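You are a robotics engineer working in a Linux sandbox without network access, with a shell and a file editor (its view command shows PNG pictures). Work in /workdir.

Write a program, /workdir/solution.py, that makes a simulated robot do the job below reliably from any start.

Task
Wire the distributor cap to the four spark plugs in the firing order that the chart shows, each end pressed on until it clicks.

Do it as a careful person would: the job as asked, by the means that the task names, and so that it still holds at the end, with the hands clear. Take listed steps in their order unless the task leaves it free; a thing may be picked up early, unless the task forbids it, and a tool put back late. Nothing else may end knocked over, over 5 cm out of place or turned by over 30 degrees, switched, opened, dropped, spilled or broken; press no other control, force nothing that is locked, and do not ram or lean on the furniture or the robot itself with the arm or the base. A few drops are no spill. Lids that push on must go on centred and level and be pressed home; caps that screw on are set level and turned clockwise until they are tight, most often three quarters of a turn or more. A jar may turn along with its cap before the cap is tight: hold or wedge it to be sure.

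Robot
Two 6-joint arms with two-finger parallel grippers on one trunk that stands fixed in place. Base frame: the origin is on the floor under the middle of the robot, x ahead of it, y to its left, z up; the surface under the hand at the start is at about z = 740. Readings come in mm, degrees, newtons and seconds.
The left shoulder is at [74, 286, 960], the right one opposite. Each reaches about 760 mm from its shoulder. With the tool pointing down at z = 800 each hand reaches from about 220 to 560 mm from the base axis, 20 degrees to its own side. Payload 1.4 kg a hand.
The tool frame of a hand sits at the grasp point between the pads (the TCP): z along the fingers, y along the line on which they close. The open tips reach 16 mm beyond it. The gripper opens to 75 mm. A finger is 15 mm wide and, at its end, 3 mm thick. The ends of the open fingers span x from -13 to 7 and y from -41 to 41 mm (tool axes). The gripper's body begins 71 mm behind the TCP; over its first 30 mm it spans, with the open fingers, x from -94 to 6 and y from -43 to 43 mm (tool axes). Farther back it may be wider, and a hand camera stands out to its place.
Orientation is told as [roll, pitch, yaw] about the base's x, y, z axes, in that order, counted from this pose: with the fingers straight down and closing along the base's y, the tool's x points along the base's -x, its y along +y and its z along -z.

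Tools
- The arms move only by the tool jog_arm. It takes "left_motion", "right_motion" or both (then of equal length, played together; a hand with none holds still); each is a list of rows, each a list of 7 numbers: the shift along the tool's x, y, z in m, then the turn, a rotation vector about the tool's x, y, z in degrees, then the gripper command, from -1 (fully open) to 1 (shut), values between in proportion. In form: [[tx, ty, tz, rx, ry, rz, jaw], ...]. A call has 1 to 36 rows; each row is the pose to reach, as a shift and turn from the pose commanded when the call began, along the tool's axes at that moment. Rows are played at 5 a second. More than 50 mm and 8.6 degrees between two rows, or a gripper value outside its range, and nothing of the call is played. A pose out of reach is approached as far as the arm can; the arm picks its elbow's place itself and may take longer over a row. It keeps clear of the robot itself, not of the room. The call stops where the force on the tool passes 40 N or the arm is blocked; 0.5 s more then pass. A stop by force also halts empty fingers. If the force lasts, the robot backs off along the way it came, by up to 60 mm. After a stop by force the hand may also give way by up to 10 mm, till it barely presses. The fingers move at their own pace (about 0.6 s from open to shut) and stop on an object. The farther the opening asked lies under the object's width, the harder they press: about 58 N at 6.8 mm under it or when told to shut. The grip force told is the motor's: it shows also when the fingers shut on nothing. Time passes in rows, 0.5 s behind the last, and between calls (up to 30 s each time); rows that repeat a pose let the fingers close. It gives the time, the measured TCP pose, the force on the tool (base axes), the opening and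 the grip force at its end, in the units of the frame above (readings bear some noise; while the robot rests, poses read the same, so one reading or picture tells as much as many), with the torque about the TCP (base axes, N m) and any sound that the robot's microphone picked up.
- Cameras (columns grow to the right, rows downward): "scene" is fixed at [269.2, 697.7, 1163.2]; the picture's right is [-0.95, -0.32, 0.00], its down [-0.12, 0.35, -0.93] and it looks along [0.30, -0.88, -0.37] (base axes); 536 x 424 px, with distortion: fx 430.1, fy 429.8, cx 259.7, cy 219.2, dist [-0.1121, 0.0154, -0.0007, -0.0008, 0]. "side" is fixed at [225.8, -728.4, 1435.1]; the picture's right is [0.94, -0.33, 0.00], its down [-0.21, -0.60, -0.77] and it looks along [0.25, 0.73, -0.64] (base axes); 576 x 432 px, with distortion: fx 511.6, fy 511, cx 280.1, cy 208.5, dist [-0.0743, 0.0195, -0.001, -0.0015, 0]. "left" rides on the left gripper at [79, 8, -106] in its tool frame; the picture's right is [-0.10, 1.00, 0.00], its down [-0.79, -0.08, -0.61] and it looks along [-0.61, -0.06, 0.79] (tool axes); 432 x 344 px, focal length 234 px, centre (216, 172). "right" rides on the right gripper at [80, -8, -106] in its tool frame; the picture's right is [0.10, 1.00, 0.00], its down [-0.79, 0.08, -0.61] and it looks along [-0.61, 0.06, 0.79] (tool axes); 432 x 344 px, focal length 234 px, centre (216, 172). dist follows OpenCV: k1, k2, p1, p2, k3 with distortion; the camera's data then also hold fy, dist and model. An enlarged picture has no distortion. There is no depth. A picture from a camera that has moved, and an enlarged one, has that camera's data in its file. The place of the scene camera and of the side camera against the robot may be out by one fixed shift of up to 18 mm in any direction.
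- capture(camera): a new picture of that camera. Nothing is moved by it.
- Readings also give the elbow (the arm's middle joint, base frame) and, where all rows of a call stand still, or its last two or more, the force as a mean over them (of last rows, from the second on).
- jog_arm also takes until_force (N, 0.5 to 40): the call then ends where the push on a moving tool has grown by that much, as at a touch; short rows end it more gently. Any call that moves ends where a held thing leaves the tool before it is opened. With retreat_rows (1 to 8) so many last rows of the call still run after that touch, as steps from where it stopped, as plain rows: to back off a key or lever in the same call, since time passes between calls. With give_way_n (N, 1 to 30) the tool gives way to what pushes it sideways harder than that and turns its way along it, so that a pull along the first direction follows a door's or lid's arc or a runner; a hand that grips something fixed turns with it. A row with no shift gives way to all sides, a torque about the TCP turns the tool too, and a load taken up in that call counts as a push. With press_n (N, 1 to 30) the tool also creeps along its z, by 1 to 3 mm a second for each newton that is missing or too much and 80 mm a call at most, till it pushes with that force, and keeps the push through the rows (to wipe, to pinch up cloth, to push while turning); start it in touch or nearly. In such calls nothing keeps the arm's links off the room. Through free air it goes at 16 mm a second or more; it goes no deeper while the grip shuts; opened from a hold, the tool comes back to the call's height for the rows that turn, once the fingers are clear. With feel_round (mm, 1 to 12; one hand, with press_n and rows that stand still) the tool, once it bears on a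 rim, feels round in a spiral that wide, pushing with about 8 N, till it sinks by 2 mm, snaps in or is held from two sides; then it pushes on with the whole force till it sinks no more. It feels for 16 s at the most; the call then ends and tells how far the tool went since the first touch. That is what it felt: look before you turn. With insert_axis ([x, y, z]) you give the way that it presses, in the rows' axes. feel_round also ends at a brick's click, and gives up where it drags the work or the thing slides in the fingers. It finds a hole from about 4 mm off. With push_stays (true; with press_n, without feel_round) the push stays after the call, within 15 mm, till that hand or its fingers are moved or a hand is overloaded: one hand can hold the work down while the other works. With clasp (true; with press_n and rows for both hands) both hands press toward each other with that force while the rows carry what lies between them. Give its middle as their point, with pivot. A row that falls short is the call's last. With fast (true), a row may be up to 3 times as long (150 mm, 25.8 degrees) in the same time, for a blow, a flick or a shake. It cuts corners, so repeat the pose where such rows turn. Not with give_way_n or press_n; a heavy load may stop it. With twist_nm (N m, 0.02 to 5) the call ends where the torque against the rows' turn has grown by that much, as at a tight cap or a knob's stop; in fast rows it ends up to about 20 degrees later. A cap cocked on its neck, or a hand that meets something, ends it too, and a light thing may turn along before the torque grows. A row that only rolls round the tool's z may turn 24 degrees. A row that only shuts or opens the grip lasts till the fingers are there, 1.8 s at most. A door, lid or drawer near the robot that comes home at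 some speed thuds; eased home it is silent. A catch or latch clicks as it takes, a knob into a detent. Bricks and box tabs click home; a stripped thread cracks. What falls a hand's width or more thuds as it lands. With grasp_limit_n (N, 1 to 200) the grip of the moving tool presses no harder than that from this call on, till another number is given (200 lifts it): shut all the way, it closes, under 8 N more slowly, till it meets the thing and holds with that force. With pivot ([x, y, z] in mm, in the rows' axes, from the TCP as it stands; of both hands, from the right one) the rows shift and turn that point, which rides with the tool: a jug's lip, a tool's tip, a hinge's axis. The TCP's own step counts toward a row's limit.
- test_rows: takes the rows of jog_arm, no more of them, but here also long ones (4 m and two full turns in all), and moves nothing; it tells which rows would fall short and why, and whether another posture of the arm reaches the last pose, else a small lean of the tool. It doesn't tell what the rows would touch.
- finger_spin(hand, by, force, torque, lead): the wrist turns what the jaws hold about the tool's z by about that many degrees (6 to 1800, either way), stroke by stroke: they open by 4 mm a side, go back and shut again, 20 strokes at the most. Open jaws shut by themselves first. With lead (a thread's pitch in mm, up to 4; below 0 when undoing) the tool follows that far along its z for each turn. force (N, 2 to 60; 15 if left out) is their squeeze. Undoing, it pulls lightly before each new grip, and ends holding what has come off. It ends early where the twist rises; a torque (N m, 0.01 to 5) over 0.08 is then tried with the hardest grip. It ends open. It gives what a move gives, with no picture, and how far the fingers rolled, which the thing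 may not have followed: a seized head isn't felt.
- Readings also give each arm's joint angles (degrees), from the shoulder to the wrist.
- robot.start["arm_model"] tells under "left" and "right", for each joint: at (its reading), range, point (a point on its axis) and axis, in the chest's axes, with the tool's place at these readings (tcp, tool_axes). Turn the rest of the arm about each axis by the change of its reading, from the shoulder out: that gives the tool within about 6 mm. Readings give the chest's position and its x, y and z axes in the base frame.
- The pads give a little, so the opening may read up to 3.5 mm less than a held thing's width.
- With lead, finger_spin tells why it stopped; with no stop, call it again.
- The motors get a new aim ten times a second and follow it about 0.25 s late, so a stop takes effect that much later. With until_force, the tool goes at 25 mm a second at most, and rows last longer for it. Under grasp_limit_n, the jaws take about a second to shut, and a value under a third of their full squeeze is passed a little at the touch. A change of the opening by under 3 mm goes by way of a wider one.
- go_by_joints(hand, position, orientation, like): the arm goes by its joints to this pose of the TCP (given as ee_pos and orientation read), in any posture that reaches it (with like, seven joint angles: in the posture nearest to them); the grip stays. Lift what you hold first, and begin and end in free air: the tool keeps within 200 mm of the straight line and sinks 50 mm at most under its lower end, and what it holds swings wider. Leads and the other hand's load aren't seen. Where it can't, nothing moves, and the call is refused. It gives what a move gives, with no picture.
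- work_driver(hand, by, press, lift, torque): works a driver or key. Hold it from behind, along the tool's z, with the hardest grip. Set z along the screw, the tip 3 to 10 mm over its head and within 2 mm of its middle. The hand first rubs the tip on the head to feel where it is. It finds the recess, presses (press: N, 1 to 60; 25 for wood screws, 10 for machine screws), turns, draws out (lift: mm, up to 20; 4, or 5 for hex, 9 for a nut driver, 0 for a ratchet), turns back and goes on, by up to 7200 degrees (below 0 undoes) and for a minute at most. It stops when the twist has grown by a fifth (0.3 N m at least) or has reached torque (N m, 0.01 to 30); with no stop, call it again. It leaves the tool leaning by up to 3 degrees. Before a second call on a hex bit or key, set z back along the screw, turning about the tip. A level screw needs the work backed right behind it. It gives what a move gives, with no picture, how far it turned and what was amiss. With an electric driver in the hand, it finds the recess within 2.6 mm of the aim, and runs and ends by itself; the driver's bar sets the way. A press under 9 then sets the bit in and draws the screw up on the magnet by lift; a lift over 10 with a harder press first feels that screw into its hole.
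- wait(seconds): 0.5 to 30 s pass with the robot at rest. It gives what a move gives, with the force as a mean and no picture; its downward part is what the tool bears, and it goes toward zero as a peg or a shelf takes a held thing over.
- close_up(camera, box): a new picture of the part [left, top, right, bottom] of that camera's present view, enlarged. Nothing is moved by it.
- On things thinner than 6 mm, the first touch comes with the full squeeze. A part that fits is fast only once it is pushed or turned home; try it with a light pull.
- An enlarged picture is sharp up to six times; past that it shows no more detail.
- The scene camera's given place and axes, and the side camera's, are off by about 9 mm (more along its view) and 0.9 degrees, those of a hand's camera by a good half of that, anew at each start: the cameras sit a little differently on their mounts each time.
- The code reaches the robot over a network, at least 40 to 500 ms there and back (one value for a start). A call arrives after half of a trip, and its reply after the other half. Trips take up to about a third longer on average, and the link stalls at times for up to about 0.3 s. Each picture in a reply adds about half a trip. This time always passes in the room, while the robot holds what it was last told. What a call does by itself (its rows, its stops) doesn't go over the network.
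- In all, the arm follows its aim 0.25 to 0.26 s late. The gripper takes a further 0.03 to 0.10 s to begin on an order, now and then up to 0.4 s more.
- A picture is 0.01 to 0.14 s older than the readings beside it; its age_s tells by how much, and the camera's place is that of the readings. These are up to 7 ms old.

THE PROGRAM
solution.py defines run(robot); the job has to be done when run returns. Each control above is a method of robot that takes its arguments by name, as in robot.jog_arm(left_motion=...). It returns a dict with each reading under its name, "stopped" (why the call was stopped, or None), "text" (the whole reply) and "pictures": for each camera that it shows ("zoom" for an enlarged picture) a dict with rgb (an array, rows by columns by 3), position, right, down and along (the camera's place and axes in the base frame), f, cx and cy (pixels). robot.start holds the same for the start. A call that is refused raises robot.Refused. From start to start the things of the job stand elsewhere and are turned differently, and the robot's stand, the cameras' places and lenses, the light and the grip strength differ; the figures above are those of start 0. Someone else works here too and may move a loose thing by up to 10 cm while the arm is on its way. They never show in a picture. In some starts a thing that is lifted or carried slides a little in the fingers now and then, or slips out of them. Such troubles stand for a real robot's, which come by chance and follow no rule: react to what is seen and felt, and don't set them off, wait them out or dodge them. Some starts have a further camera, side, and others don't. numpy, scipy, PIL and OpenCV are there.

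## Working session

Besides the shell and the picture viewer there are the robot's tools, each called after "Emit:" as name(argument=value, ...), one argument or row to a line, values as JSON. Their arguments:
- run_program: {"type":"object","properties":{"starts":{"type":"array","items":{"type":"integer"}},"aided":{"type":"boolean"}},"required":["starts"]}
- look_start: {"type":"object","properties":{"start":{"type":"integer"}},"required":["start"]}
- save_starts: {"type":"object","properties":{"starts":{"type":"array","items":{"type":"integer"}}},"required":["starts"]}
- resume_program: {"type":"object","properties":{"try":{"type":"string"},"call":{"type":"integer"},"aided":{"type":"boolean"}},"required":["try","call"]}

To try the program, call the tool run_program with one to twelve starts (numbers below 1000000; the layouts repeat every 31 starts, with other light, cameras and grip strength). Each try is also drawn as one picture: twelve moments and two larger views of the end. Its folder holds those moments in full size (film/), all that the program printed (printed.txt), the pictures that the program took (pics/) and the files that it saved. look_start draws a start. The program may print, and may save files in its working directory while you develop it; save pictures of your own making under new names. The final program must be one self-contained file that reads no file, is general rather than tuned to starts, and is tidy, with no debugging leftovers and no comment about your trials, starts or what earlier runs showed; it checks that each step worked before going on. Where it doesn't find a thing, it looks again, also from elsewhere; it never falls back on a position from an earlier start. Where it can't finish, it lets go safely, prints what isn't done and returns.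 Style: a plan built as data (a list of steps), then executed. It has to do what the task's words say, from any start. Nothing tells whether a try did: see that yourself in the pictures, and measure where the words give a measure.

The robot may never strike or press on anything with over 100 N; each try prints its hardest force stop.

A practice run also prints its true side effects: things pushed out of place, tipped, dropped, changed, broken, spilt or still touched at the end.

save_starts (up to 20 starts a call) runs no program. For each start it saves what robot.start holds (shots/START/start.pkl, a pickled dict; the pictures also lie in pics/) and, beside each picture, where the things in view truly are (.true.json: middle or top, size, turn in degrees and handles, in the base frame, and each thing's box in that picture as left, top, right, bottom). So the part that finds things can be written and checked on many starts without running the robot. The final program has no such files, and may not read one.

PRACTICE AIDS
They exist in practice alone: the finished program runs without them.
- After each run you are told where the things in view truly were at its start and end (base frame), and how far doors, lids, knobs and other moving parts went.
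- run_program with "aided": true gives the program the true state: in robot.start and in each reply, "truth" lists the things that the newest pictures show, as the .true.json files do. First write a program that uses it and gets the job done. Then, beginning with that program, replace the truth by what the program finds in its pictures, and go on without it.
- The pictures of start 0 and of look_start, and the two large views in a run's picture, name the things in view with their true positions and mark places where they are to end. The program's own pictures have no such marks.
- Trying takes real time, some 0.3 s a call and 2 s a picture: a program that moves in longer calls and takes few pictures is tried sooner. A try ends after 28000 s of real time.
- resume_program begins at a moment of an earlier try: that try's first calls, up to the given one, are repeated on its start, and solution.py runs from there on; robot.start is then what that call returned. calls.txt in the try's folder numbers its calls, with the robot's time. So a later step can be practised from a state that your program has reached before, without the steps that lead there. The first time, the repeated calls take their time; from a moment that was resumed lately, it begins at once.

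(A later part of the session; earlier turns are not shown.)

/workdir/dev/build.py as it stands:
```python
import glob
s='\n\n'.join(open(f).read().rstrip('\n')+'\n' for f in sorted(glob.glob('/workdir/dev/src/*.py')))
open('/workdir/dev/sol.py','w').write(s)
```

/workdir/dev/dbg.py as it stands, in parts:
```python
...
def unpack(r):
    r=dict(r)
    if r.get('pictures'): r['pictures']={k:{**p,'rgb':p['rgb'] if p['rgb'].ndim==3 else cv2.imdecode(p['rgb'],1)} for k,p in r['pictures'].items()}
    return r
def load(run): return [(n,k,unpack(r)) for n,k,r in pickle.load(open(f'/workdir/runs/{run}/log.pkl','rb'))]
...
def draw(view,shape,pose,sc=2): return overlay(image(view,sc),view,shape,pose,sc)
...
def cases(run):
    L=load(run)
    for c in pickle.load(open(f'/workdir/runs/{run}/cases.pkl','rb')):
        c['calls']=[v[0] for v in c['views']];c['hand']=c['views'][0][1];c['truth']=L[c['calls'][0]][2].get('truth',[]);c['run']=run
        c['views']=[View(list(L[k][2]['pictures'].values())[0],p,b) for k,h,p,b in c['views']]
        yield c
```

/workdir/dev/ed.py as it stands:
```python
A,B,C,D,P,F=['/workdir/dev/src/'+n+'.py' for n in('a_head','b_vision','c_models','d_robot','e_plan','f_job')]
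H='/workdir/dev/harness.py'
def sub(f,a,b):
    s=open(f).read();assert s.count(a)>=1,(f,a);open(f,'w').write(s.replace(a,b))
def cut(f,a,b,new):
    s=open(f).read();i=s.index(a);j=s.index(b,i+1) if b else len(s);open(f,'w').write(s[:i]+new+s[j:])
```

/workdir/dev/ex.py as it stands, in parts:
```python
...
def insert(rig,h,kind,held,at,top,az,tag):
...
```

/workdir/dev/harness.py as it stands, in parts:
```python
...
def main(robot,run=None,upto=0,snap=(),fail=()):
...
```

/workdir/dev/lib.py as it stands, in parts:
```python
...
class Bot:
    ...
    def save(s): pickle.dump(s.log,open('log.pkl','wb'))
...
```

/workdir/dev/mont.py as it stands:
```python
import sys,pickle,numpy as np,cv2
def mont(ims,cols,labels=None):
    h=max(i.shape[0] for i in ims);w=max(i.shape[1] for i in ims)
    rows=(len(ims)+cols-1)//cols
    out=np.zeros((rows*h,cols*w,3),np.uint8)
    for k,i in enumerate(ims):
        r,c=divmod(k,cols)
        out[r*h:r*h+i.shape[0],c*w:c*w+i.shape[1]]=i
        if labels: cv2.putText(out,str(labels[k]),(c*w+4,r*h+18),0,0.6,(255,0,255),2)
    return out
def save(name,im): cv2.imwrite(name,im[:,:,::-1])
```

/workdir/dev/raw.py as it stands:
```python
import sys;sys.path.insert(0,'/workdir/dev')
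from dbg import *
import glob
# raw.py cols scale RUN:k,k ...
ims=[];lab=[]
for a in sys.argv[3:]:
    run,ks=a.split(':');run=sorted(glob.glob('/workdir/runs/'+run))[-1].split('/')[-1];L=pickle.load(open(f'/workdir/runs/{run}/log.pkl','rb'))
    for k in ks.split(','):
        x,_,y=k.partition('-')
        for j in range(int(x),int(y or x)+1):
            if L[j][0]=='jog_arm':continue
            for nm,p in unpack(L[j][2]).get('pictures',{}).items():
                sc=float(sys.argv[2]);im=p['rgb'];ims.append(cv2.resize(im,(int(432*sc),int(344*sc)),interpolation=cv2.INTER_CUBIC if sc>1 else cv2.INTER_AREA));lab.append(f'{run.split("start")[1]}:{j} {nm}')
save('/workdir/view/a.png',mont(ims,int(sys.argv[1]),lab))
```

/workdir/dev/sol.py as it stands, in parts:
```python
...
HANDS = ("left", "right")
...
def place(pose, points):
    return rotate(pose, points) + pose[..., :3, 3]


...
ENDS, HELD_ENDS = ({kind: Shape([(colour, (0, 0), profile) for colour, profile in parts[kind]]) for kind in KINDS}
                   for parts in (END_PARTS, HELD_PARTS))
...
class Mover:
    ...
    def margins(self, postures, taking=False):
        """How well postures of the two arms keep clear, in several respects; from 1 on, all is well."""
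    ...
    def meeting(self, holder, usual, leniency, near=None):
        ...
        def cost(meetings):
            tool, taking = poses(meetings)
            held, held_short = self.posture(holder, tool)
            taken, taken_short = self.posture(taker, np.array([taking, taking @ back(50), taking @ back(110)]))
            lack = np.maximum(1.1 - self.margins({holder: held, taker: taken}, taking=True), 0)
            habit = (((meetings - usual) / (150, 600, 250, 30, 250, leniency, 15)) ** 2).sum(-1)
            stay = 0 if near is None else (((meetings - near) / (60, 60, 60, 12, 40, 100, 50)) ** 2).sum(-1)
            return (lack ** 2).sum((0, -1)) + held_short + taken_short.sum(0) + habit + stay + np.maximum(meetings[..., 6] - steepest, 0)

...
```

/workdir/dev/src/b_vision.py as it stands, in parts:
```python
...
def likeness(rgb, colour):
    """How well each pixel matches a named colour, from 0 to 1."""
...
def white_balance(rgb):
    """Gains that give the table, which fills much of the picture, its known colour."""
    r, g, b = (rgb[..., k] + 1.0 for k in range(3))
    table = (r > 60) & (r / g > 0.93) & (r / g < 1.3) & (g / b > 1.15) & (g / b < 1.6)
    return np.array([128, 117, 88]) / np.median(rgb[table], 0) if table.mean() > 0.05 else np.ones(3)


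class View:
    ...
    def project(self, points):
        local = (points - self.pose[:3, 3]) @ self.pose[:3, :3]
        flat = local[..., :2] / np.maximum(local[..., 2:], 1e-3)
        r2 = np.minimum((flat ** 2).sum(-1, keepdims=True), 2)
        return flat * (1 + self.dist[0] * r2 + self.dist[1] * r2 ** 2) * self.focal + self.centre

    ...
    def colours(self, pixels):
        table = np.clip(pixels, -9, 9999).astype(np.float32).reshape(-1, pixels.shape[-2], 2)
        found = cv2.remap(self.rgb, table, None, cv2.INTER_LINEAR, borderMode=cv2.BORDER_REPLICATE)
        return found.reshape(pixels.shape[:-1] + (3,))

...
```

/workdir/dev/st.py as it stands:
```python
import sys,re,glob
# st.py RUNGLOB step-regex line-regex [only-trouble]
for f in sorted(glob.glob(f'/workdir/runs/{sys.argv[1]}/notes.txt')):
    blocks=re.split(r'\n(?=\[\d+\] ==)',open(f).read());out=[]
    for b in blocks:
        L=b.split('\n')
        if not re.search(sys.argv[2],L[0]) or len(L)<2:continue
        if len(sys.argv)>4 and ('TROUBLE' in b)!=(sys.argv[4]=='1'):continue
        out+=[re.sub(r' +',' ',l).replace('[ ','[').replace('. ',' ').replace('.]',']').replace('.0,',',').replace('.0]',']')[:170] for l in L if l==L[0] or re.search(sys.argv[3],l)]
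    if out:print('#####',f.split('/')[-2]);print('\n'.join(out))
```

```bash
cd /workdir && export OMP_NUM_THREADS=1; python3 - <<'E'
import sys;sys.path.insert(0,'dev')
from ed import *
sub(P,'''            lack = np.maximum(1.1 - self.margins({holder: held, taker: taken}, taking=True), 0)
''','''            margins = self.margins({holder: held, taker: taken}, taking=True)
            lack = np.maximum(1.1 - margins, 0) + 4 * np.maximum(0.6 - margins, 0)
''')
E
python3 dev/build.py; python3 dev/fake.py -v 2>&1 | awk '/min/{n++; if(n%2==1)print; next} /^\[/{print; n=0}' | cut -c1-100 | head -30
cat > solution.py <<'E'
import sys; sys.path.insert(0,'/workdir/dev')
import harness
def run(robot): harness.main(robot,snap=('let_go',),fail=[(1,'orange'),(2,'orange')])
E
```

```text
[] left orange 554 -61
  min [-217.  314.  200.   74.  -39.   71.   79.] 2.57 0.6
  min [-202.  325.  267.   47.  -76.  159.   74.] 0.12 0.6
  min [-196.  249.  280.   39.  -66.  120.   77.] 0.32 0.6
  min [-259.  224.  199.   80.   22.   66.   80.] 6.45 0.5
  min [-207.  380.  252.   52.  -77.  182.   72.] 0.49 0.5
  min [-197.  253.  268.   52.  -69.  127.   74.] 0.06 0.5
[] left orange 440 -60
  min [-196.  285.  202.   76.  -10.   69.   80.] 2.25 0.5
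  min [-187.  290.  281.   47.  -55.  159.   74.] 0.13 0.5
  min [-195.  253.  280.   39.  -58.  121.   77.] 0.32 0.5
  min [-229.  264.  203.   82.   17.   63.   80.] 5.7 0.5
  min [-163.  453.  240.   56.  -78.  182.   71.] 0.63 0.5
  min [-194.  256.  275.   52.  -60.  127.   74.] 0.06 0.5
[] left orange 495 -180
  min [-212.  309.  200.   74.    4.   71.   79.] 2.49 0.5
  min [-189.  343.  297.   47.  -64.  159.   73.] 0.14 0.5
  min [-195.  269.  280.   38.  -56.  121.   77.] 0.31 0.5
  min [-215.  309.  219.   86.   41.   60.   80.] 5.24 0.5
  min [-182.  510.  256.   52.  -68.  182.   73.] 0.58 0.5
  min [-194.  274.  277.   52.  -61.  127.   75.] 0.06 0.5
[] right black 554 -61
  min [-287.  -70.  210.   70.   42.  -89.   69.] 7.11 0.5
  min [-205.  -36.  271.   45.   95. -158.   69.] 0.37 0.6
  min [-195.    0.  280.   42.   90. -127.   69.] 0.64 0.5
  min [-305.  -46.  206.   79.  -11.  -79.   70.] 13.22 0.5
  min [-197.  -56.  271.   43.   95. -183.   68.] 1.02 0.5
  min [-196.  -42.  255.   52.   88. -129.   69.] 0.25 0.5
[] right black 440 -60
  min [-259.  -28.  243.   66.    6.  -93.   69.] 7.65 0.5
```

Emit:
run_program(
  starts=[0,11],
  aided=true,
)

```text
start 0: the program ran to its end; ended at 468 s after 355 calls; force stops 0; side effects: none; picture: runs/021_start0/film.png
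truly, at the start (base frame, mm): ignition lead middle [409.0, 230.0, 745.0]; black lead end middle [307.0, 215.0, 748.0], turned -68.0 degrees; orange lead end middle [325.0, 170.0, 749.0], turned -68.0 degrees; ignition lead middle [391.0, 90.0, 745.0]; black lead end middle [289.0, 99.0, 748.0], turned -83.0 degrees; orange lead end middle [295.0, 51.0, 749.0], turned -83.0 degrees; ignition lead middle [431.0, -266.0, 745.0]; black lead end middle [348.0, -205.0, 748.0], turned -113.0 degrees; orange lead end middle [330.0, -249.0, 749.0], turned -113.0 degrees; ignition lead middle [594.0, -353.0, 745.0]; black lead end middle [491.0, -350.0, 748.0], turned -78.0 degrees; orange lead end middle [502.0, -397.0, 749.0], turned -78.0 degrees
truly, at the end (base frame, mm): ignition lead middle [458.0, -36.0, 942.0]; black lead end middle [529.0, -88.0, 883.0], turned -166.0 degrees; orange lead end middle [418.0, 12.0, 824.0], turned -118.0 degrees; ignition lead middle [486.0, -100.0, 940.0]; black lead end middle [574.0, -42.0, 883.0], turned -162.0 degrees; orange lead end middle [418.0, -143.0, 824.0], turned -127.0 degrees; ignition lead middle [466.0, -83.0, 944.0]; black lead end middle [529.0, -42.0, 883.0], turned -106.0 degrees; orange lead end middle [417.0, -91.0, 824.0], turned -71.0 degrees; ignition lead middle [487.0, -62.0, 942.0]; black lead end middle [574.0, -88.0, 883.0], turned 57.0 degrees; orange lead end middle [418.0, -39.0, 824.0], turned 28.0 degrees
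press 1 orange: forced
press 2 orange: forced
line_up 2 orange: the orange end sits badly in the left hand
All four leads are on.

start 11: the program ran to its end; ended at 999 s after 627 calls; force stops 0; side effects: none; picture: runs/021_start11/film.png
truly, at the start (base frame, mm): ignition lead middle [298.0, 167.0, 745.0]; black lead end middle [209.0, 218.0, 748.0], turned -106.0 degrees; orange lead end middle [195.0, 172.0, 749.0], turned -107.0 degrees; ignition lead middle [416.0, 100.0, 746.0]; black lead end middle [332.0, 153.0, 749.0], turned -114.0 degrees; orange lead end middle [312.0, 109.0, 749.0], turned -115.0 degrees; ignition lead middle [348.0, -234.0, 745.0]; black lead end middle [244.0, -225.0, 749.0], turned -82.0 degrees; orange lead end middle [254.0, -272.0, 749.0], turned -82.0 degrees; ignition lead middle [446.0, -379.0, 745.0]; black lead end middle [372.0, -307.0, 748.0], turned -121.0 degrees; orange lead end middle [348.0, -348.0, 749.0], turned -121.0 degrees
truly, at the end (base frame, mm): ignition lead middle [358.0, -36.0, 943.0]; black lead end middle [428.0, -87.0, 883.0], turned -175.0 degrees; orange lead end middle [319.0, 12.0, 824.0], turned -161.0 degrees; ignition lead middle [397.0, -109.0, 938.0]; black lead end middle [474.0, -43.0, 883.0], turned -174.0 degrees; orange lead end middle [318.0, -143.0, 824.0], turned -79.0 degrees; ignition lead middle [373.0, -89.0, 941.0]; black lead end middle [429.0, -42.0, 883.0], turned -97.0 degrees; orange lead end middle [318.0, -92.0, 824.0], turned -22.0 degrees; ignition lead middle [420.0, -285.0, 760.0]; black lead end middle [320.0, -299.0, 749.0], turned -108.0 degrees; orange lead end middle [341.0, -227.0, 752.0], turned 8.0 degrees
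pick_up 1: stopped in row 2 (left hand): the held thing left the tool; the commanded pose is now the measured one
press 1 orange: forced
pick_up 4: stopped in row 1 (left hand): the held thing left the tool; the commanded pose is now the measured one
share 2: the orange end is not seen well from close by
share 2: the arm would meet the other arm
share 2: the orange end is not seen well from close by
press 2 orange: forced
line_up 2 orange: the orange end sits badly in the left hand
share 2: the hanging orange end was not seen
share 2: the hanging orange end was not seen
share 2: the arm would meet the robot's body
share 2: the orange end is not seen well from close by
share 2: the orange end is not seen well from close by
share 2: the orange end is not seen well from close by
share 2: the orange end is not seen well from close by
share 2: the orange end is not seen well from close by
share 2: the orange end is not seen well from close by
share 2: the orange end is not seen well from close by
share 2: the orange end is not seen well from close by
Not wired: cylinder 2
```

```bash
cd /workdir && export OMP_NUM_THREADS=1; python3 dev/st.py '021_start0' 'recover|\(2' 'tip|held|!!|TROUBLE|force|width|SEATED' | head -90
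```

```text
##### 021_start0
[72] == recover () t 88.5
[75] !! stopped in row 4 (left hand): the arm was blocked; the commanded pose is now the measured one | heard None | w 16.5 15.6
[76] !! stopped in row 7 (left hand): the arm was blocked; the commanded pose is now the measured one | heard None | w 16.5 15.6
[77] !! None | heard pop | w 16.5 15.6
[80] !! None | heard pop | w 16.5 15.6
[214] == pick_up (2,) t 278.8
[239] width 15.8 slant 90
[241] == share (2,) t 311.2
[252] width 16.5 slant 70
[265] width 15.8 slant 74
[265] == carry (2,) t 345.5
[269] == line_up (2, 'black') t 357.0
[271] held [-2.8 0.4 0.3] slant 72 tip [-1.7 3 24.8] true ([572, -92, 920], 1) bearing 84
[271] == line_up (2, 'orange') t 357.0
[273] held [-2.8 -0.1 -0.9] slant 71 tip [3.8 -1.3 29.5] true ([419, -41, 873], 1) bearing -22
[273] == enter (2, 'black') t 357.0
[276] held [-2.9 0.4 0.5] slant 73 tip [-1.3 -0.6 8 ] true ([575, -91, 903], 0) bearing 84
[276] tip [-1.3 -0.6 8 ]
[277] tip [0.3 -0.3 -5.2]
[277] == enter (2, 'orange') t 363.9
[280] held [-2.1 0 -2.3] slant 72 tip [-1.8 2.7 5.8] true ([417, -36, 850], 1) bearing -22
[280] tip [-1.8 2.7 5.8]
[281] tip [-3.3 -0 -10.7]
[281] == press (2, 'black') t 369.1
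[281] tip [1.4 -0.1 -5.2]
[281] tip [1.4 -0.1 -5.2]
[281] force [0 0 -19] 341
[282] !! None | heard snap | w 16.5 15.8
[283] SEATED black [2.2 0.3 -12.1]
[283] == press (2, 'orange') t 372.4
[283] tip [-3.3 -0.1 -10.8]
[283] tip [-3.3 -0.1 -10.8]
[283] force [0 -0 -19] 54
[284] !! stopped in row 6 (left hand): the arm was blocked; the commanded pose is now the measured one | heard snap | w 16.5 15.8
[285] SEATED orange [-1.4 -0.7 -20.1]
[285] TROUBLE press (2, 'orange') forced
[285] == recover () t 375.7
[288] !! stopped in row 5 (left hand): the arm was blocked; the commanded pose is now the measured one | heard None | w 16.5 15.8
[289] !! None | heard pop | w 16.5 15.8
[292] !! None | heard pop | w 16.5 15.8
[300] == line_up (2, 'black') t 399.9
[302] held [-2.8 0.4 0.4] slant 73 tip [-0.2 0.3 27.3] true ([529, -88, 883], 2) bearing 84
[302] == line_up (2, 'orange') t 399.9
[304] held [-3 -0.1 -0.1] slant 77 tip [5.7 -1.3 28.1] true ([421, -42, 872], 9) bearing -22
[304] TROUBLE line_up (2, 'orange') the orange end sits badly in the left hand
[308] == share (2,) t 407.2
[325] width 16.5 slant 68
[325] == carry (2,) t 428.3
[329] == line_up (2, 'black') t 437.4
[331] held [-2.6 0.5 0.3] slant 73 tip [-2 0.2 27.5] true ([529, -88, 883], 2) bearing 84
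[331] == line_up (2, 'orange') t 437.4
[333] held [-0.4 -0.1 -1.8] slant 68 tip [6.4 -2.9 30.5] true ([420, -43, 874], 1) bearing -22
[333] == enter (2, 'black') t 437.4
[336] held [-2.8 0.5 0.5] slant 73 tip [-0.7 0.3 5.7] true ([575, -90, 901], 0) bearing 84
[336] tip [-0.7 0.3 5.7]
[337] tip [0.5 0.3 -7.3]
[337] == enter (2, 'orange') t 443.7
[340] held [-0.2 -0 -2.2] slant 69 tip [-0.3 2.4 4.2] true ([417, -36, 848], 1) bearing -22
[340] tip [-0.3 2.4 4.2]
[341] tip [-2.2 0.2 -9.7]
[341] == press (2, 'black') t 448.8
[341] tip [0.8 0.4 -7.4]
[341] tip [0.8 0.4 -7.4]
[341] force [0 0 -19] 341
[342] !! None | heard snap | w 16.3 15.6
[343] SEATED black [1.4 0.6 -12.4]
[343] == press (2, 'orange') t 452.2
[343] tip [-2.2 0.1 -9.8]
[343] tip [-2.2 0.1 -9.8]
[343] force [0 -0 -19] 62
[344] !! stopped in row 6 (left hand): the arm was blocked; the commanded pose is now the measured one | heard snap | w 16.3 15.6
[345] SEATED orange [0.5 -1.1 -20.3]
```

```bash
cd /workdir && export OMP_NUM_THREADS=1; python3 dev/st.py '021_start11' 'recover|\(2' 'minimise \[-?[0-9]{3}|expect|found|locate look|held|!!|TROUBLE|force|width|SEATED|chose' | head -170
```

```text
##### 021_start11
[87] == recover () t 132.6
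[96] !! None | heard pop | w 16.5 15.5
[97] !! None | heard pop | w 16.5 15.5
[253] == pick_up (2,) t 400.7
[259] chose right black [-79.7 -243.4 8.2] heading -29 cost 0.0
[263] locate look_closely 0.92 step [-0.5 0.6 -0.3 -0.4 0.8 -0 ] at [373.8 -304.9 744.9] axis [0.87, -0.5, 0]
[267] width 15.7 slant 62
[269] == share (2,) t 428.0
[269] minimise [-201 135 251 49 50 -130 69] cost 275.38 -> 0.33 0.8s
[271] expect [318.4 91 908.6] [0.32, 0.25, 0.91] true [('b', [254, 67, 988], 48), ('o', [324, 88, 905], 23)]
[273] found [313.4 95.2 895.1] [0.33, 0.22, 0.92]
[273] minimise [-200 134 251 49 51 -121 69] cost 0.27 -> 0.24 0.6s
[275] locate look_closely 0.61 step [-0.8 -6 -0.9 -0.3 -0.2 -0 ] at [315.8 89.6 894.6] axis [0.32, 0.22, 0.92]
[278] locate look_closely 0.76 step [-0 -2.2 2.3 -2.2 0.4 -0 ] at [317.8 88.3 896.8] axis [0.31, 0.26, 0.92]
[280] locate look_closely 0.63 step [-2 -4.3 3.8 -0.5 -0.1 -0 ] at [320.4 84.8 901.2] axis [0.3, 0.27, 0.92]
[282] locate look_closely 0.54 step [17.4 17.5 -1 0.3 1 0 ] at [322.5 80 902.6] axis [0.18, 0.51, 0.84]
[284] locate look_closely 0.41 step [-4.1 -13 1 0.1 1.2 0 ] at [326.3 72.7 903.8] axis [0.31, 0.28, 0.91]
[286] locate look_closely 0.4 step [-0.1 2.5 -4.7 1.2 1 -0 ] at [327 71.2 904.4] axis [0.19, 0.51, 0.84]
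[286] TROUBLE share (2,) the orange end is not seen well from close by
[288] == share (2,) t 458.2
[288] minimise [-283 138 193 68 4 -91 69] cost 1819.87 -> 7.72 0.6s
[290] expect [230.8 39 810.6] [0.49, -0.06, 0.87] true [('b', [165, 70, 929], 67)]
[292] found [224.5 38.6 800.5] [0.5, -0.01, 0.87]
[292] minimise [-277 136 193 69 -2 -76 69] cost 6.37 -> 4.1 0.5s
[294] locate look_closely 0.75 step [0.1 -3 1.8 2.7 -0.6 0 ] at [225.5 35.6 802 ] axis [0.49, -0.05, 0.87]
[296] locate look_closely 0.68 step [0.2 -2.5 1.7 0.1 -0.2 -0 ] at [226.2 33 803.4] axis [0.49, -0.05, 0.87]
[297] !! short ('3', 'the arm would meet the other arm', '4.0') {'left_motion': 4}
[298] locate look_closely 0.55 step [2.4 -9.2 2.3 -2.5 -0.9 -0 ] at [228.4 23.5 804.3] axis [0.48, -0.01, 0.88]
[300] locate look_closely 0.59 step [-4.5 6 -0.9 3.3 -4.3 0 ] at [229.1 23.6 805.4] axis [0.5, -0.32, 0.8]
[301] !! short ('2', 'the arm would meet the other arm', '6.0') {'left_motion': 6}
[301] TROUBLE share (2,) the arm would meet the other arm
[301] == recover () t 477.5
[303] !! short ('5', 'the arm would meet the other arm', '6.0') {'left_motion': 12, 'right_motion': 12}
[303] == share (2,) t 481.2
[303] minimise [-231 79 332 36 93 -160 68] cost 22054.82 -> 0.72 0.6s
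[305] expect [254.4 68.9 1006 ] [0.09, 0.35, 0.93] true [('b', [214, 12, 1068], 38), ('o', [253, 67, 1001], 20)]
[307] found [253.8 72.3 1002.1] [0.13, 0.34, 0.93]
[307] minimise [-226 78 331 36 93 -158 68] cost 0.74 -> 0.63 0.5s
[309] locate look_closely 0.57 step [-1.4 -2 -11.1 0.2 1.4 0 ] at [253.7 66.4 992.3] axis [0.14, 0.36, 0.92]
[312] locate look_closely 0.79 step [-0.5 3.4 0.8 -1.5 -0.3 -0 ] at [250.5 67.6 993.2] axis [0.12, 0.37, 0.92]
[314] locate look_closely 0.47 step [-3.8 -4 4.2 -0.5 -0.4 0 ] at [253.6 64.5 998.5] axis [0.11, 0.37, 0.92]
[316] locate look_closely 0.52 step [-0.3 11.1 -6.1 -3.6 -1.8 -0 ] at [252.4 67 998.6] axis [0.21, 0.17, 0.96]
[318] locate look_closely 0.38 step [-6.6 -18 2.3 0.4 1.5 -0 ] at [259 49.4 1002.7] axis [0.23, 0.18, 0.96]
[320] locate look_closely 0.32 step [6.1 3.2 -5.2 6 2.2 0 ] at [262.9 41.4 1006.2] axis [0.08, 0.48, 0.87]
[320] TROUBLE share (2,) the orange end is not seen well from close by
[322] == share (2,) t 508.2
[322] minimise [-194 117 285 41 66 -128 69] cost 378.31 -> 0.7 0.6s
[324] expect [312.5 86.5 958.1] [0.24, 0.3, 0.92] true [('b', [254, 48, 1026], 42), ('o', [315, 84, 952], 22)]
[326] found [309.4 90.7 942.9] [0.26, 0.27, 0.93]
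[326] minimise [-194 116 284 41 66 -119 68] cost 0.51 -> 0.38 0.4s
[328] locate look_closely 0.94 step [-3.3 -3.1 -2 -0.1 0.3 0 ] at [308.9 85.8 942.3] axis [0.26, 0.27, 0.93]
[330] locate look_closely 0.93 step [-0.6 -0.5 1.7 -1.2 0.1 -0 ] at [309.3 85.4 944.1] axis [0.25, 0.29, 0.92]
[332] locate look_closely 0.8 step [-0.8 -0.7 1.5 0.1 -0.3 0 ] at [309.7 84.9 945.8] axis [0.25, 0.28, 0.93]
[334] locate look_closely 0.74 step [-0.2 -0.2 -0 -0.2 -0 -0 ] at [309.7 84.6 945.8] axis [0.25, 0.28, 0.93]
[335] width 16.6 slant 68
[335] == carry (2,) t 525.5
[339] == line_up (2, 'black') t 535.5
[341] held [-4.1 0.5 7.5] slant 62 tip [-1.6 2.4 26.9] true ([475, -42, 883], 1) bearing 86
[341] == line_up (2, 'orange') t 535.5
[343] held [-0.4 0.1 -2.3] slant 69 tip [7.4 -3.3 35 ] true ([318, 12, 824], 3) bearing -48
[343] == enter (2, 'black') t 535.5
[347] held [-2.4 0.5 5.4] slant 65 tip [-4.2 -0.5 6.1] true ([475, -90, 901], 0) bearing 86
[350] held [-2.4 0.4 5.4] slant 66 tip [3.7 1.6 5.7] true ([473, -83, 901], 3) bearing 86
[353] held [-2.5 0.4 5.4] slant 66 tip [1.7 0.6 4.2] true ([475, -86, 900], 4) bearing 86
[358] held [-2.4 0.5 5.3] slant 66 tip [-3.7 -0.1 5.1] true ([475, -91, 901], 3) bearing 86
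[359] == enter (2, 'orange') t 559.4
[363] held [-0.3 0.2 -2.4] slant 70 tip [0.7 2.6 7.2] true ([319, -37, 851], 1) bearing -48
[364] == press (2, 'black') t 567.1
[364] force [0 0 -19] 262
[365] !! None | heard snap | w 16.6 15.7
[366] SEATED black [-1.2 -0.1 -12.8]
[366] == press (2, 'orange') t 570.7
[366] force [9.4 -3.4 -19 ] 10
[368] force [11.3 -4.1 -24 ] -3
[369] !! stopped in row 6 (left hand): the arm was blocked (hand on something outside); the commanded pose is now the measured one | heard None | w 16.6 15.7
[370] force [11.3 -4.1 -29 ] -16
[371] !! short ('6', "the arm would meet the robot's body", '8.0') {'left_motion': 8}
[371] !! stopped in row 7 (left hand): the arm was blocked (hand on something outside); the commanded pose is now the measured one | heard snap | w 16.6 15.7
[372] SEATED orange [1.7 -2.7 -18.6]
[372] TROUBLE press (2, 'orange') forced
[372] == recover () t 582.1
[376] !! None | heard pop | w 16.6 15.7
[379] !! stopped in row 4 (left hand): the arm was blocked; the commanded pose is now the measured one | heard None | w 16.6 15.7
[380] !! stopped in row 7 (left hand): the arm was blocked; the commanded pose is now the measured one | heard None | w 16.6 15.7
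[381] !! None | heard pop | w 16.5 15.7
[389] == line_up (2, 'black') t 613.7
[391] held [-4 0.5 7.2] slant 62 tip [2.9 0.1 27.7] true ([474, -43, 883], 4) bearing 86
[391] == line_up (2, 'orange') t 613.7
[393] held [-0.9 0.2 -1.3] slant 76 tip [7.1 -1.3 35.3] true ([319, 12, 824], 7) bearing -48
[393] TROUBLE line_up (2, 'orange') the orange end sits badly in the left hand
[397] == share (2,) t 623.4
[399] minimise [-201 135 255 49 52 -131 69] cost 276.42 -> 0.32 0.6s
[401] expect [318.9 97 911.6] [0.32, 0.25, 0.91] true [('b', [256, 72, 991], 48), ('o', [414, 293, 990], 69)]
[403] TROUBLE share (2,) the hanging orange end was not seen
[405] == share (2,) t 640.0
[405] minimise [-283 137 195 68 6 -92 69] cost 1784.46 -> 7.69 0.6s
[407] expect [233.9 38.8 812.2] [0.49, -0.04, 0.87] true [('b', [171, 68, 930], 67), ('o', [391, 194, 905], 53)]
[409] TROUBLE share (2,) the hanging orange end was not seen
[411] == share (2,) t 651.6
[411] minimise [-242 65 333 36 92 -158 67] cost 22095.0 -> 0.74 0.6s
[413] expect [241.8 55.6 1002.8] [0.1, 0.36, 0.93] true [('b', [202, -1, 1067], 39), ('o', [176, 79, 969], 7)]
[415] found [171.3 91.1 962.5] [-0.04, -0.2, 0.98]
[415] minimise [-233 63 331 38 86 -161 67] cost 292.61 -> 0.49 0.5s
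[416] !! short ('2', "the arm would meet the robot's body", '6.0') {'left_motion': 11}
[416] TROUBLE share (2,) the arm would meet the robot's body
[418] == share (2,) t 666.5
[418] minimise [-195 117 283 41 67 -128 69] cost 379.73 -> 0.69 0.6s
[420] expect [307.8 83.6 951.8] [0.23, 0.31, 0.92] true [('b', [252, 44, 1022], 43), ('o', [201, 98, 921], 18)]
[422] found [198.1 105.7 921.4] [0.03, 0.31, 0.95]
[422] minimise [-178 86 305 38 42 -111 66] cost 23519.76 -> 1.42 0.5s
[424] expect [249.7 105 947 ] [0.16, 0.25, 0.96] true [('b', [272, 28, 1040], 38), ('o', [319, 100, 943], 7)]
[426] found [305 102.2 935.8] [0.01, 0.13, 0.99]
[426] minimise [-180 85 304 38 41 -103 68] cost 0.33 -> 0.22 0.5s
[428] locate look_closely 0.83 step [0.4 -3.7 -1.8 -0 -0.1 0 ] at [308.7 101.9 934 ] axis [0.01, 0.13, 0.99]
[430] locate look_closely 0.74 step [-0.4 0.8 1.7 -0.6 1.2 0 ] at [307.9 101.8 935.8] axis [-0, 0.15, 0.99]
[432] locate look_closely 0.46 step [-5.9 -4.3 2.5 0.6 0.1 -0 ] at [311.9 96.2 939.2] axis [0.01, 0.16, 0.99]
[434] locate look_closely 0.58 step [25.1 2.5 0.9 2.1 0.1 -0 ] at [312.9 94.2 942.5] axis [-0.15, 0.4, 0.91]
[436] locate look_closely 0.38 step [4.8 -2 3.9 -3 -1 0 ] at [312.8 100.5 944.1] axis [-0.19, 0.36, 0.91]
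[437] TROUBLE share (2,) the orange end is not seen well from close by
[439] == share (2,) t 699.6
[439] minimise [-302 89 292 76 -43 -59 79] cost 3450.39 -> 26.1 0.8s
[441] expect [169 -48.8 891.9] [0.31, -0.43, 0.85] true [('b', [151, 24, 1028], 75)]
[443] found [206.8 1.1 867.6] [0.16, -0.42, 0.89]
[443] minimise [-284 86 281 80 -42 -37 76] cost 37.05 -> 9.96 0.6s
[445] expect [221.2 -2.4 851.9] [0.19, -0.43, 0.88] true [('b', [163, 20, 1020], 79)]
[447] found [214.8 -2.2 849.2] [0.27, -0.44, 0.85]
[447] minimise [-276 136 274 84 -40 -34 72] cost 12.75 -> 6.26 0.5s
[449] expect [224.5 46.8 833.5] [0.3, -0.45, 0.84] true [('b', [175, 67, 1010], 82)]
[451] found [224.6 50.1 834.8] [0.33, -0.44, 0.84]
[451] minimise [-272 151 264 87 -39 -35 69] cost 4.94 -> 1.38 0.5s
[453] locate look_closely 0.81 step [-0.5 -0.7 1.7 0.3 -2.7 -0 ] at [224.4 49.2 836.5] axis [0.3, -0.41, 0.86]
[455] locate look_closely 0.69 step [1.1 -0.8 1 -2 -1.8 0 ] at [224.7 47.5 836.8] axis [0.31, -0.37, 0.88]
[457] locate look_closely 0.65 step [-3.8 2.5 1.1 0.2 1.7 -0 ] at [224.7 51.3 839.6] axis [0.33, -0.39, 0.86]
[459] locate look_closely 0.83 step [-2.2 18 4.7 3.1 3.7 -0 ] at [225.1 49.5 839.5] axis [0.24, -0.01, 0.97]
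[461] locate look_closely 0.31 step [5.7 -13 1.6 0.4 -0.6 -0 ] at [230.5 36.2 839.7] axis [0.23, -0.02, 0.97]
[462] TROUBLE share (2,) the orange end is not seen well from close by
[462] == recover () t 735.0
[464] !! short ('10', 'the arm would meet the other arm', '25.0') {'left_motion': 12, 'right_motion': 12}
[464] == share (2,) t 741.3
[464] minimise [-252 6 327 33 100 -184 68] cost 23281.83 -> 1.63 0.8s
[466] expect [230 -0.9 1009 ] [0.05, 0.34, 0.94] true [('b', [195, -57, 1068], 34), ('o', [158, 19, 978], 6)]
[468] found [158.5 23.6 971 ] [-0.05, -0.1, 0.99]
[468] minimise [-239 6 324 37 93 -185 68] cost 79.74 -> 1.32 0.5s
[470] expect [176.3 26.6 962.6] [-0.06, -0.08, 0.99] true [('b', [209, -61, 1064], 37), ('o', [179, 18, 968], 7)]
[472] found [174.3 27.2 964.1] [-0.05, 0.03, 1]
[472] minimise [-234 7 316 40 91 -185 68] cost 1.27 -> 1.06 0.6s
[474] locate look_closely 0.86 step [-4.5 5.4 -3.1 -0.7 0.7 0 ] at [174.5 20.1 961.3] axis [-0.07, 0.03, 1]
[476] locate look_closely 0.74 step [-0.5 8.6 -0.3 0.3 3.3 -0 ] at [170.7 12.4 960.9] axis [-0.11, 0.07, 0.99]
[478] locate look_closely 0.5 step [-11.1 11.1 14.2 1.5 2.4 -0 ] at [172.4 -2 976.4] axis [-0.13, 0.11, 0.98]
[480] locate look_closely 0.32 step [1.5 14.1 8.2 -0.1 -6.8 0 ] at [164.8 -14.4 980.3] axis [-0.05, 0, 1]
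[482] locate look_closely 0.47 step [-1.8 13.2 12 2.1 -0.5 0 ] at [163.4 -11.8 988.5] axis [-0.1, 0.13, 0.99]
[484] locate look_closely 0.31 step [0.6 1.4 -2.6 2.9 -2.1 -0 ] at [159 -32.3 994.1] axis [-0.05, 0.41, 0.91]
[484] TROUBLE share (2,) the orange end is not seen well from close by
[484] == recover () t 769.2
[491] == pick_up (2,) t 789.0
[497] chose right black [-129.8 -236.7 9.2] heading -7 cost 0.0
[501] locate look_closely 0.98 step [0.3 1.7 1.2 -0 -13.9 0 ] at [320.7 -293.8 750 ] axis [0.96, -0.13, 0.27]
[505] width 15.6 slant 62
[507] == share (2,) t 813.2
[507] minimise [-200 134 252 49 50 -130 69] cost 271.14 -> 0.32 0.8s
[509] expect [316.3 88.6 905 ] [0.32, 0.25, 0.91] true [('b', [254, 63, 985], 48)]
[511] found [253.2 163.5 872.7] [0.07, 0.08, 0.99]
[511] minimise [-194 113 258 48 42 -112 66] cost 257.77 -> 0.48 0.5s
[513] expect [269.5 147.8 876.9] [0.09, 0.07, 0.99] true [('b', [252, 50, 991], 48)]
[515] found [268.2 138.6 891.8] [0.24, 0.29, 0.93]
[515] minimise [-193 109 260 49 34 -104 68] cost 22.89 -> 0.29 0.5s
[517] locate look_closely 0.65 step [-5.5 1.1 -12.7 -5.6 -10.9 0 ] at [261 131.8 882.1] axis [0.04, 0.21, 0.98]
[519] locate look_closely 0.37 step [-2.4 -4 1.5 2.7 0.3 0 ] at [264.3 128.8 884.1] axis [0.09, 0.2, 0.97]
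[520] TROUBLE share (2,) the orange end is not seen well from close by
```

```bash
cd /workdir && export OMP_NUM_THREADS=1; python3 dev/raw.py 4 1 021_start11:272,273,275,278,280,281,283,285,309,312,314,315,328,330,332,334
```

```text
(no output)
```

View /workdir/view/a.png

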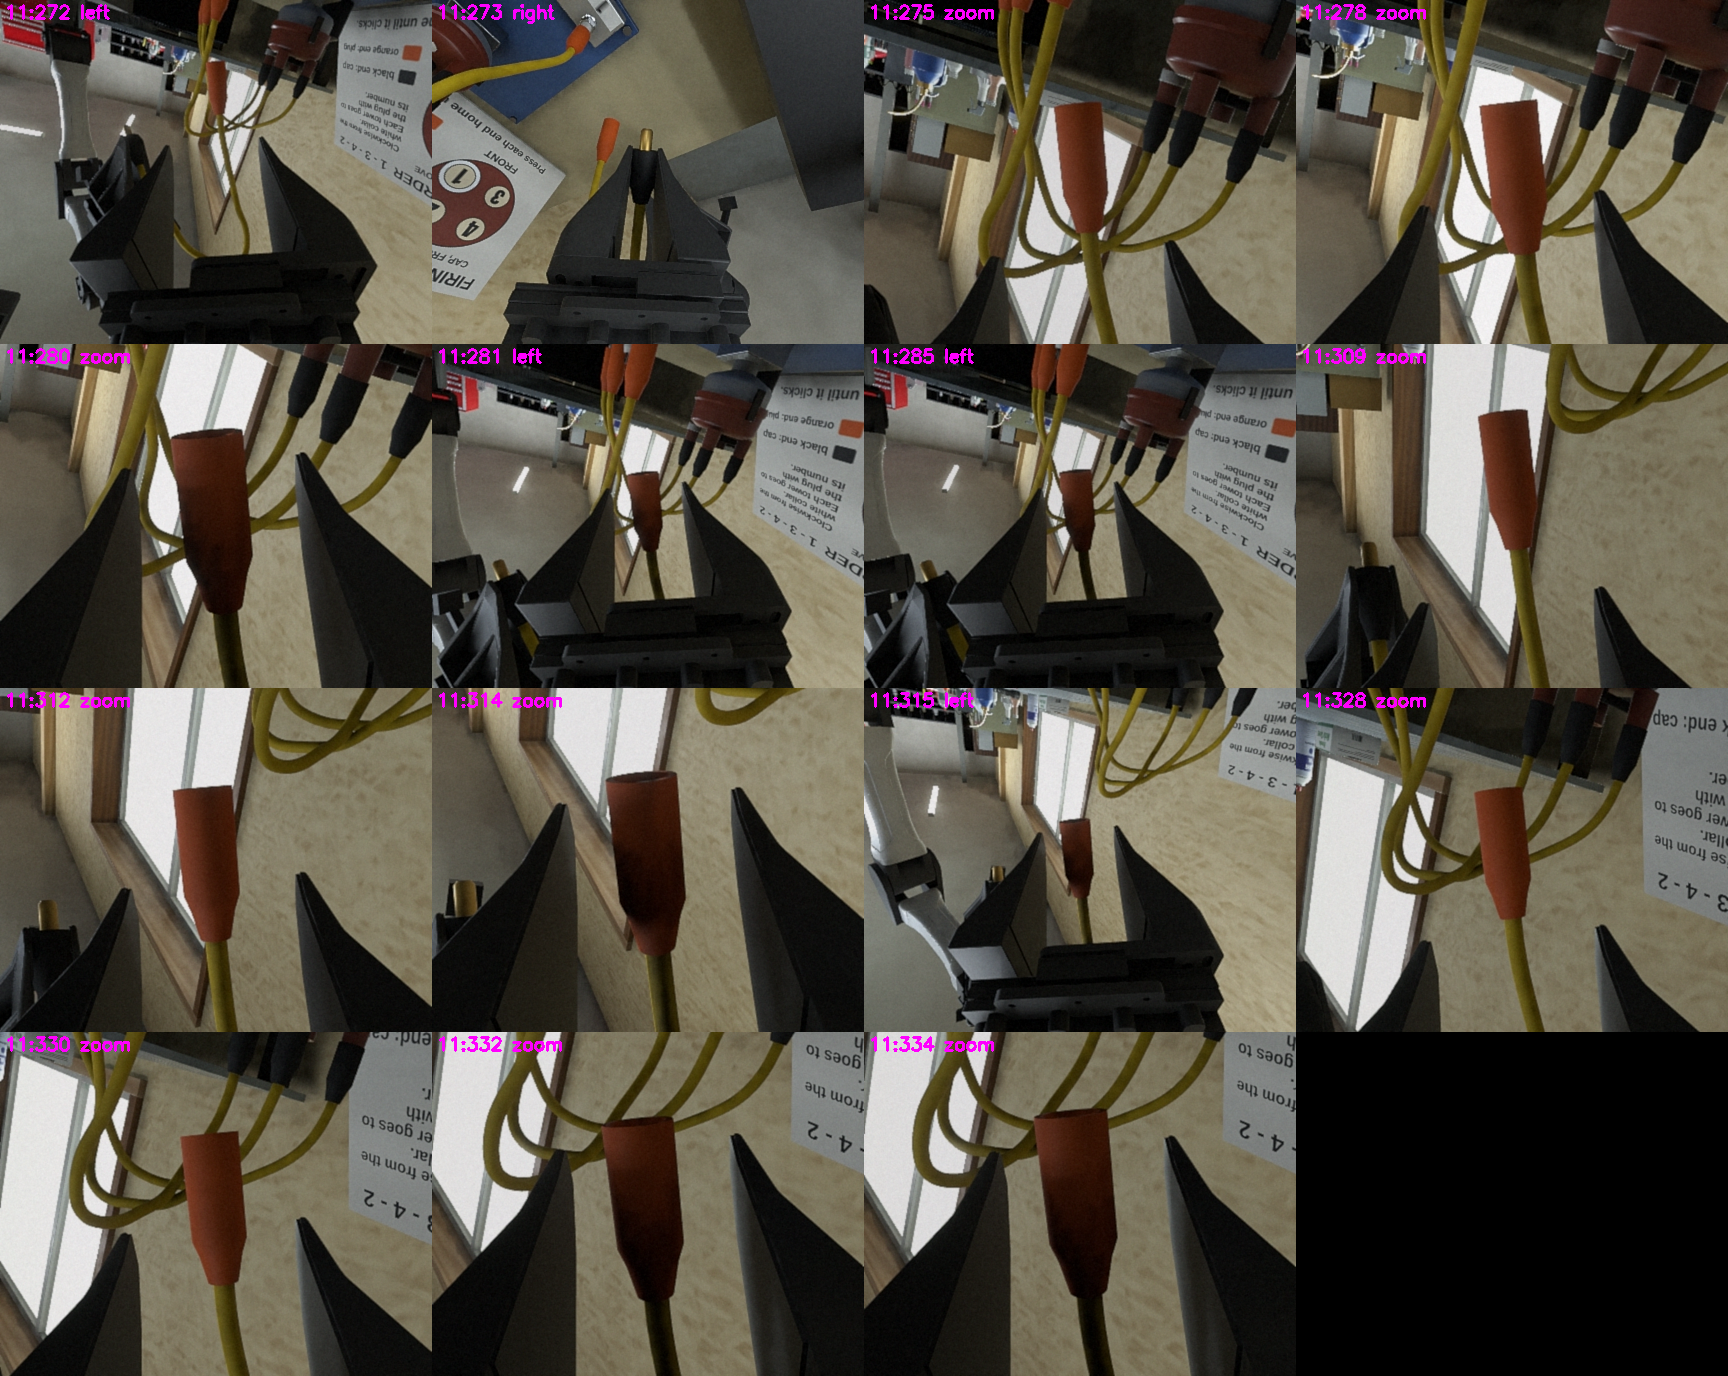

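```bash
cd /workdir && export OMP_NUM_THREADS=1; cat > dev/t25.py <<'E'
import sys,glob,re;sys.path.insert(0,'/workdir/dev')
from dbg import *
ims=[];lab=[]
for c in cases(sys.argv[1]):
    if c['who']=='look_closely' and c['calls'][0] in list(map(int,sys.argv[2:])):
        v=c['views'][0];print(c['calls'],c['support'].round(2),[v.colours(v.project(place(c['found'],np.array([[0,0,z]])))[None]).ravel().round().tolist() for z in (5,15,25,35,42)])
        ims+=[cv2.resize(draw(v,ENDS[c['kind']],c['found'],1),(432,344)),cv2.resize(np.repeat((likeness(v.rgb,c['kind'])*255).astype(np.uint8)[...,None],3,2),(432,344))];lab+=[str(c['calls'][0]),'']
save('/workdir/view/a.png',mont(ims,4,lab))
E
python3 dev/t25.py 021_start11 275 278 280 309 314 332; python3 - <<'E'
import sys;sys.path.insert(0,'/workdir/dev')
from dbg import *
for r in ('021_start11','020_start11','021_start0'):
    L=pickle.load(open(f'/workdir/runs/{r}/log.pkl','rb'));P=unpack(L[0][2])['pictures']
    print(r,[white_balance(P[h]['rgb']).round(2).tolist() for h in HANDS])
E
```

```text
[275] 0.61 [[108.0, 43.0, 16.0], [112.0, 48.0, 23.0], [110.0, 46.0, 23.0], [112.0, 49.0, 23.0], [109.0, 46.0, 21.0]]
[278] 0.76 [[101.0, 40.0, 16.0], [112.0, 46.0, 19.0], [106.0, 42.0, 16.0], [107.0, 46.0, 21.0], [105.0, 43.0, 18.0]]
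[280] 0.63 [[87.0, 35.0, 14.0], [70.0, 26.0, 6.0], [55.0, 18.0, 4.0], [37.0, 11.0, 2.0], [33.0, 11.0, 5.0]]
[309] 0.57 [[90.0, 37.0, 18.0], [92.0, 38.0, 15.0], [94.0, 39.0, 16.0], [99.0, 41.0, 18.0], [102.0, 44.0, 21.0]]
[314] 0.47 [[62.0, 25.0, 9.0], [56.0, 19.0, 4.0], [37.0, 9.0, 2.0], [23.0, 4.0, 1.0], [56.0, 22.0, 9.0]]
[332] 0.8 [[79.0, 29.0, 9.0], [55.0, 18.0, 3.0], [43.0, 11.0, 2.0], [18.0, 3.0, 0.0], [19.0, 5.0, 1.0]]
021_start11 [[1.32, 1.26, 1.21], [1.39, 1.33, 1.29]]
020_start11 [[1.32, 1.26, 1.21], [1.39, 1.33, 1.29]]
021_start0 [[1.01, 1.02, 1.0], [1.19, 1.11, 1.05]]
```

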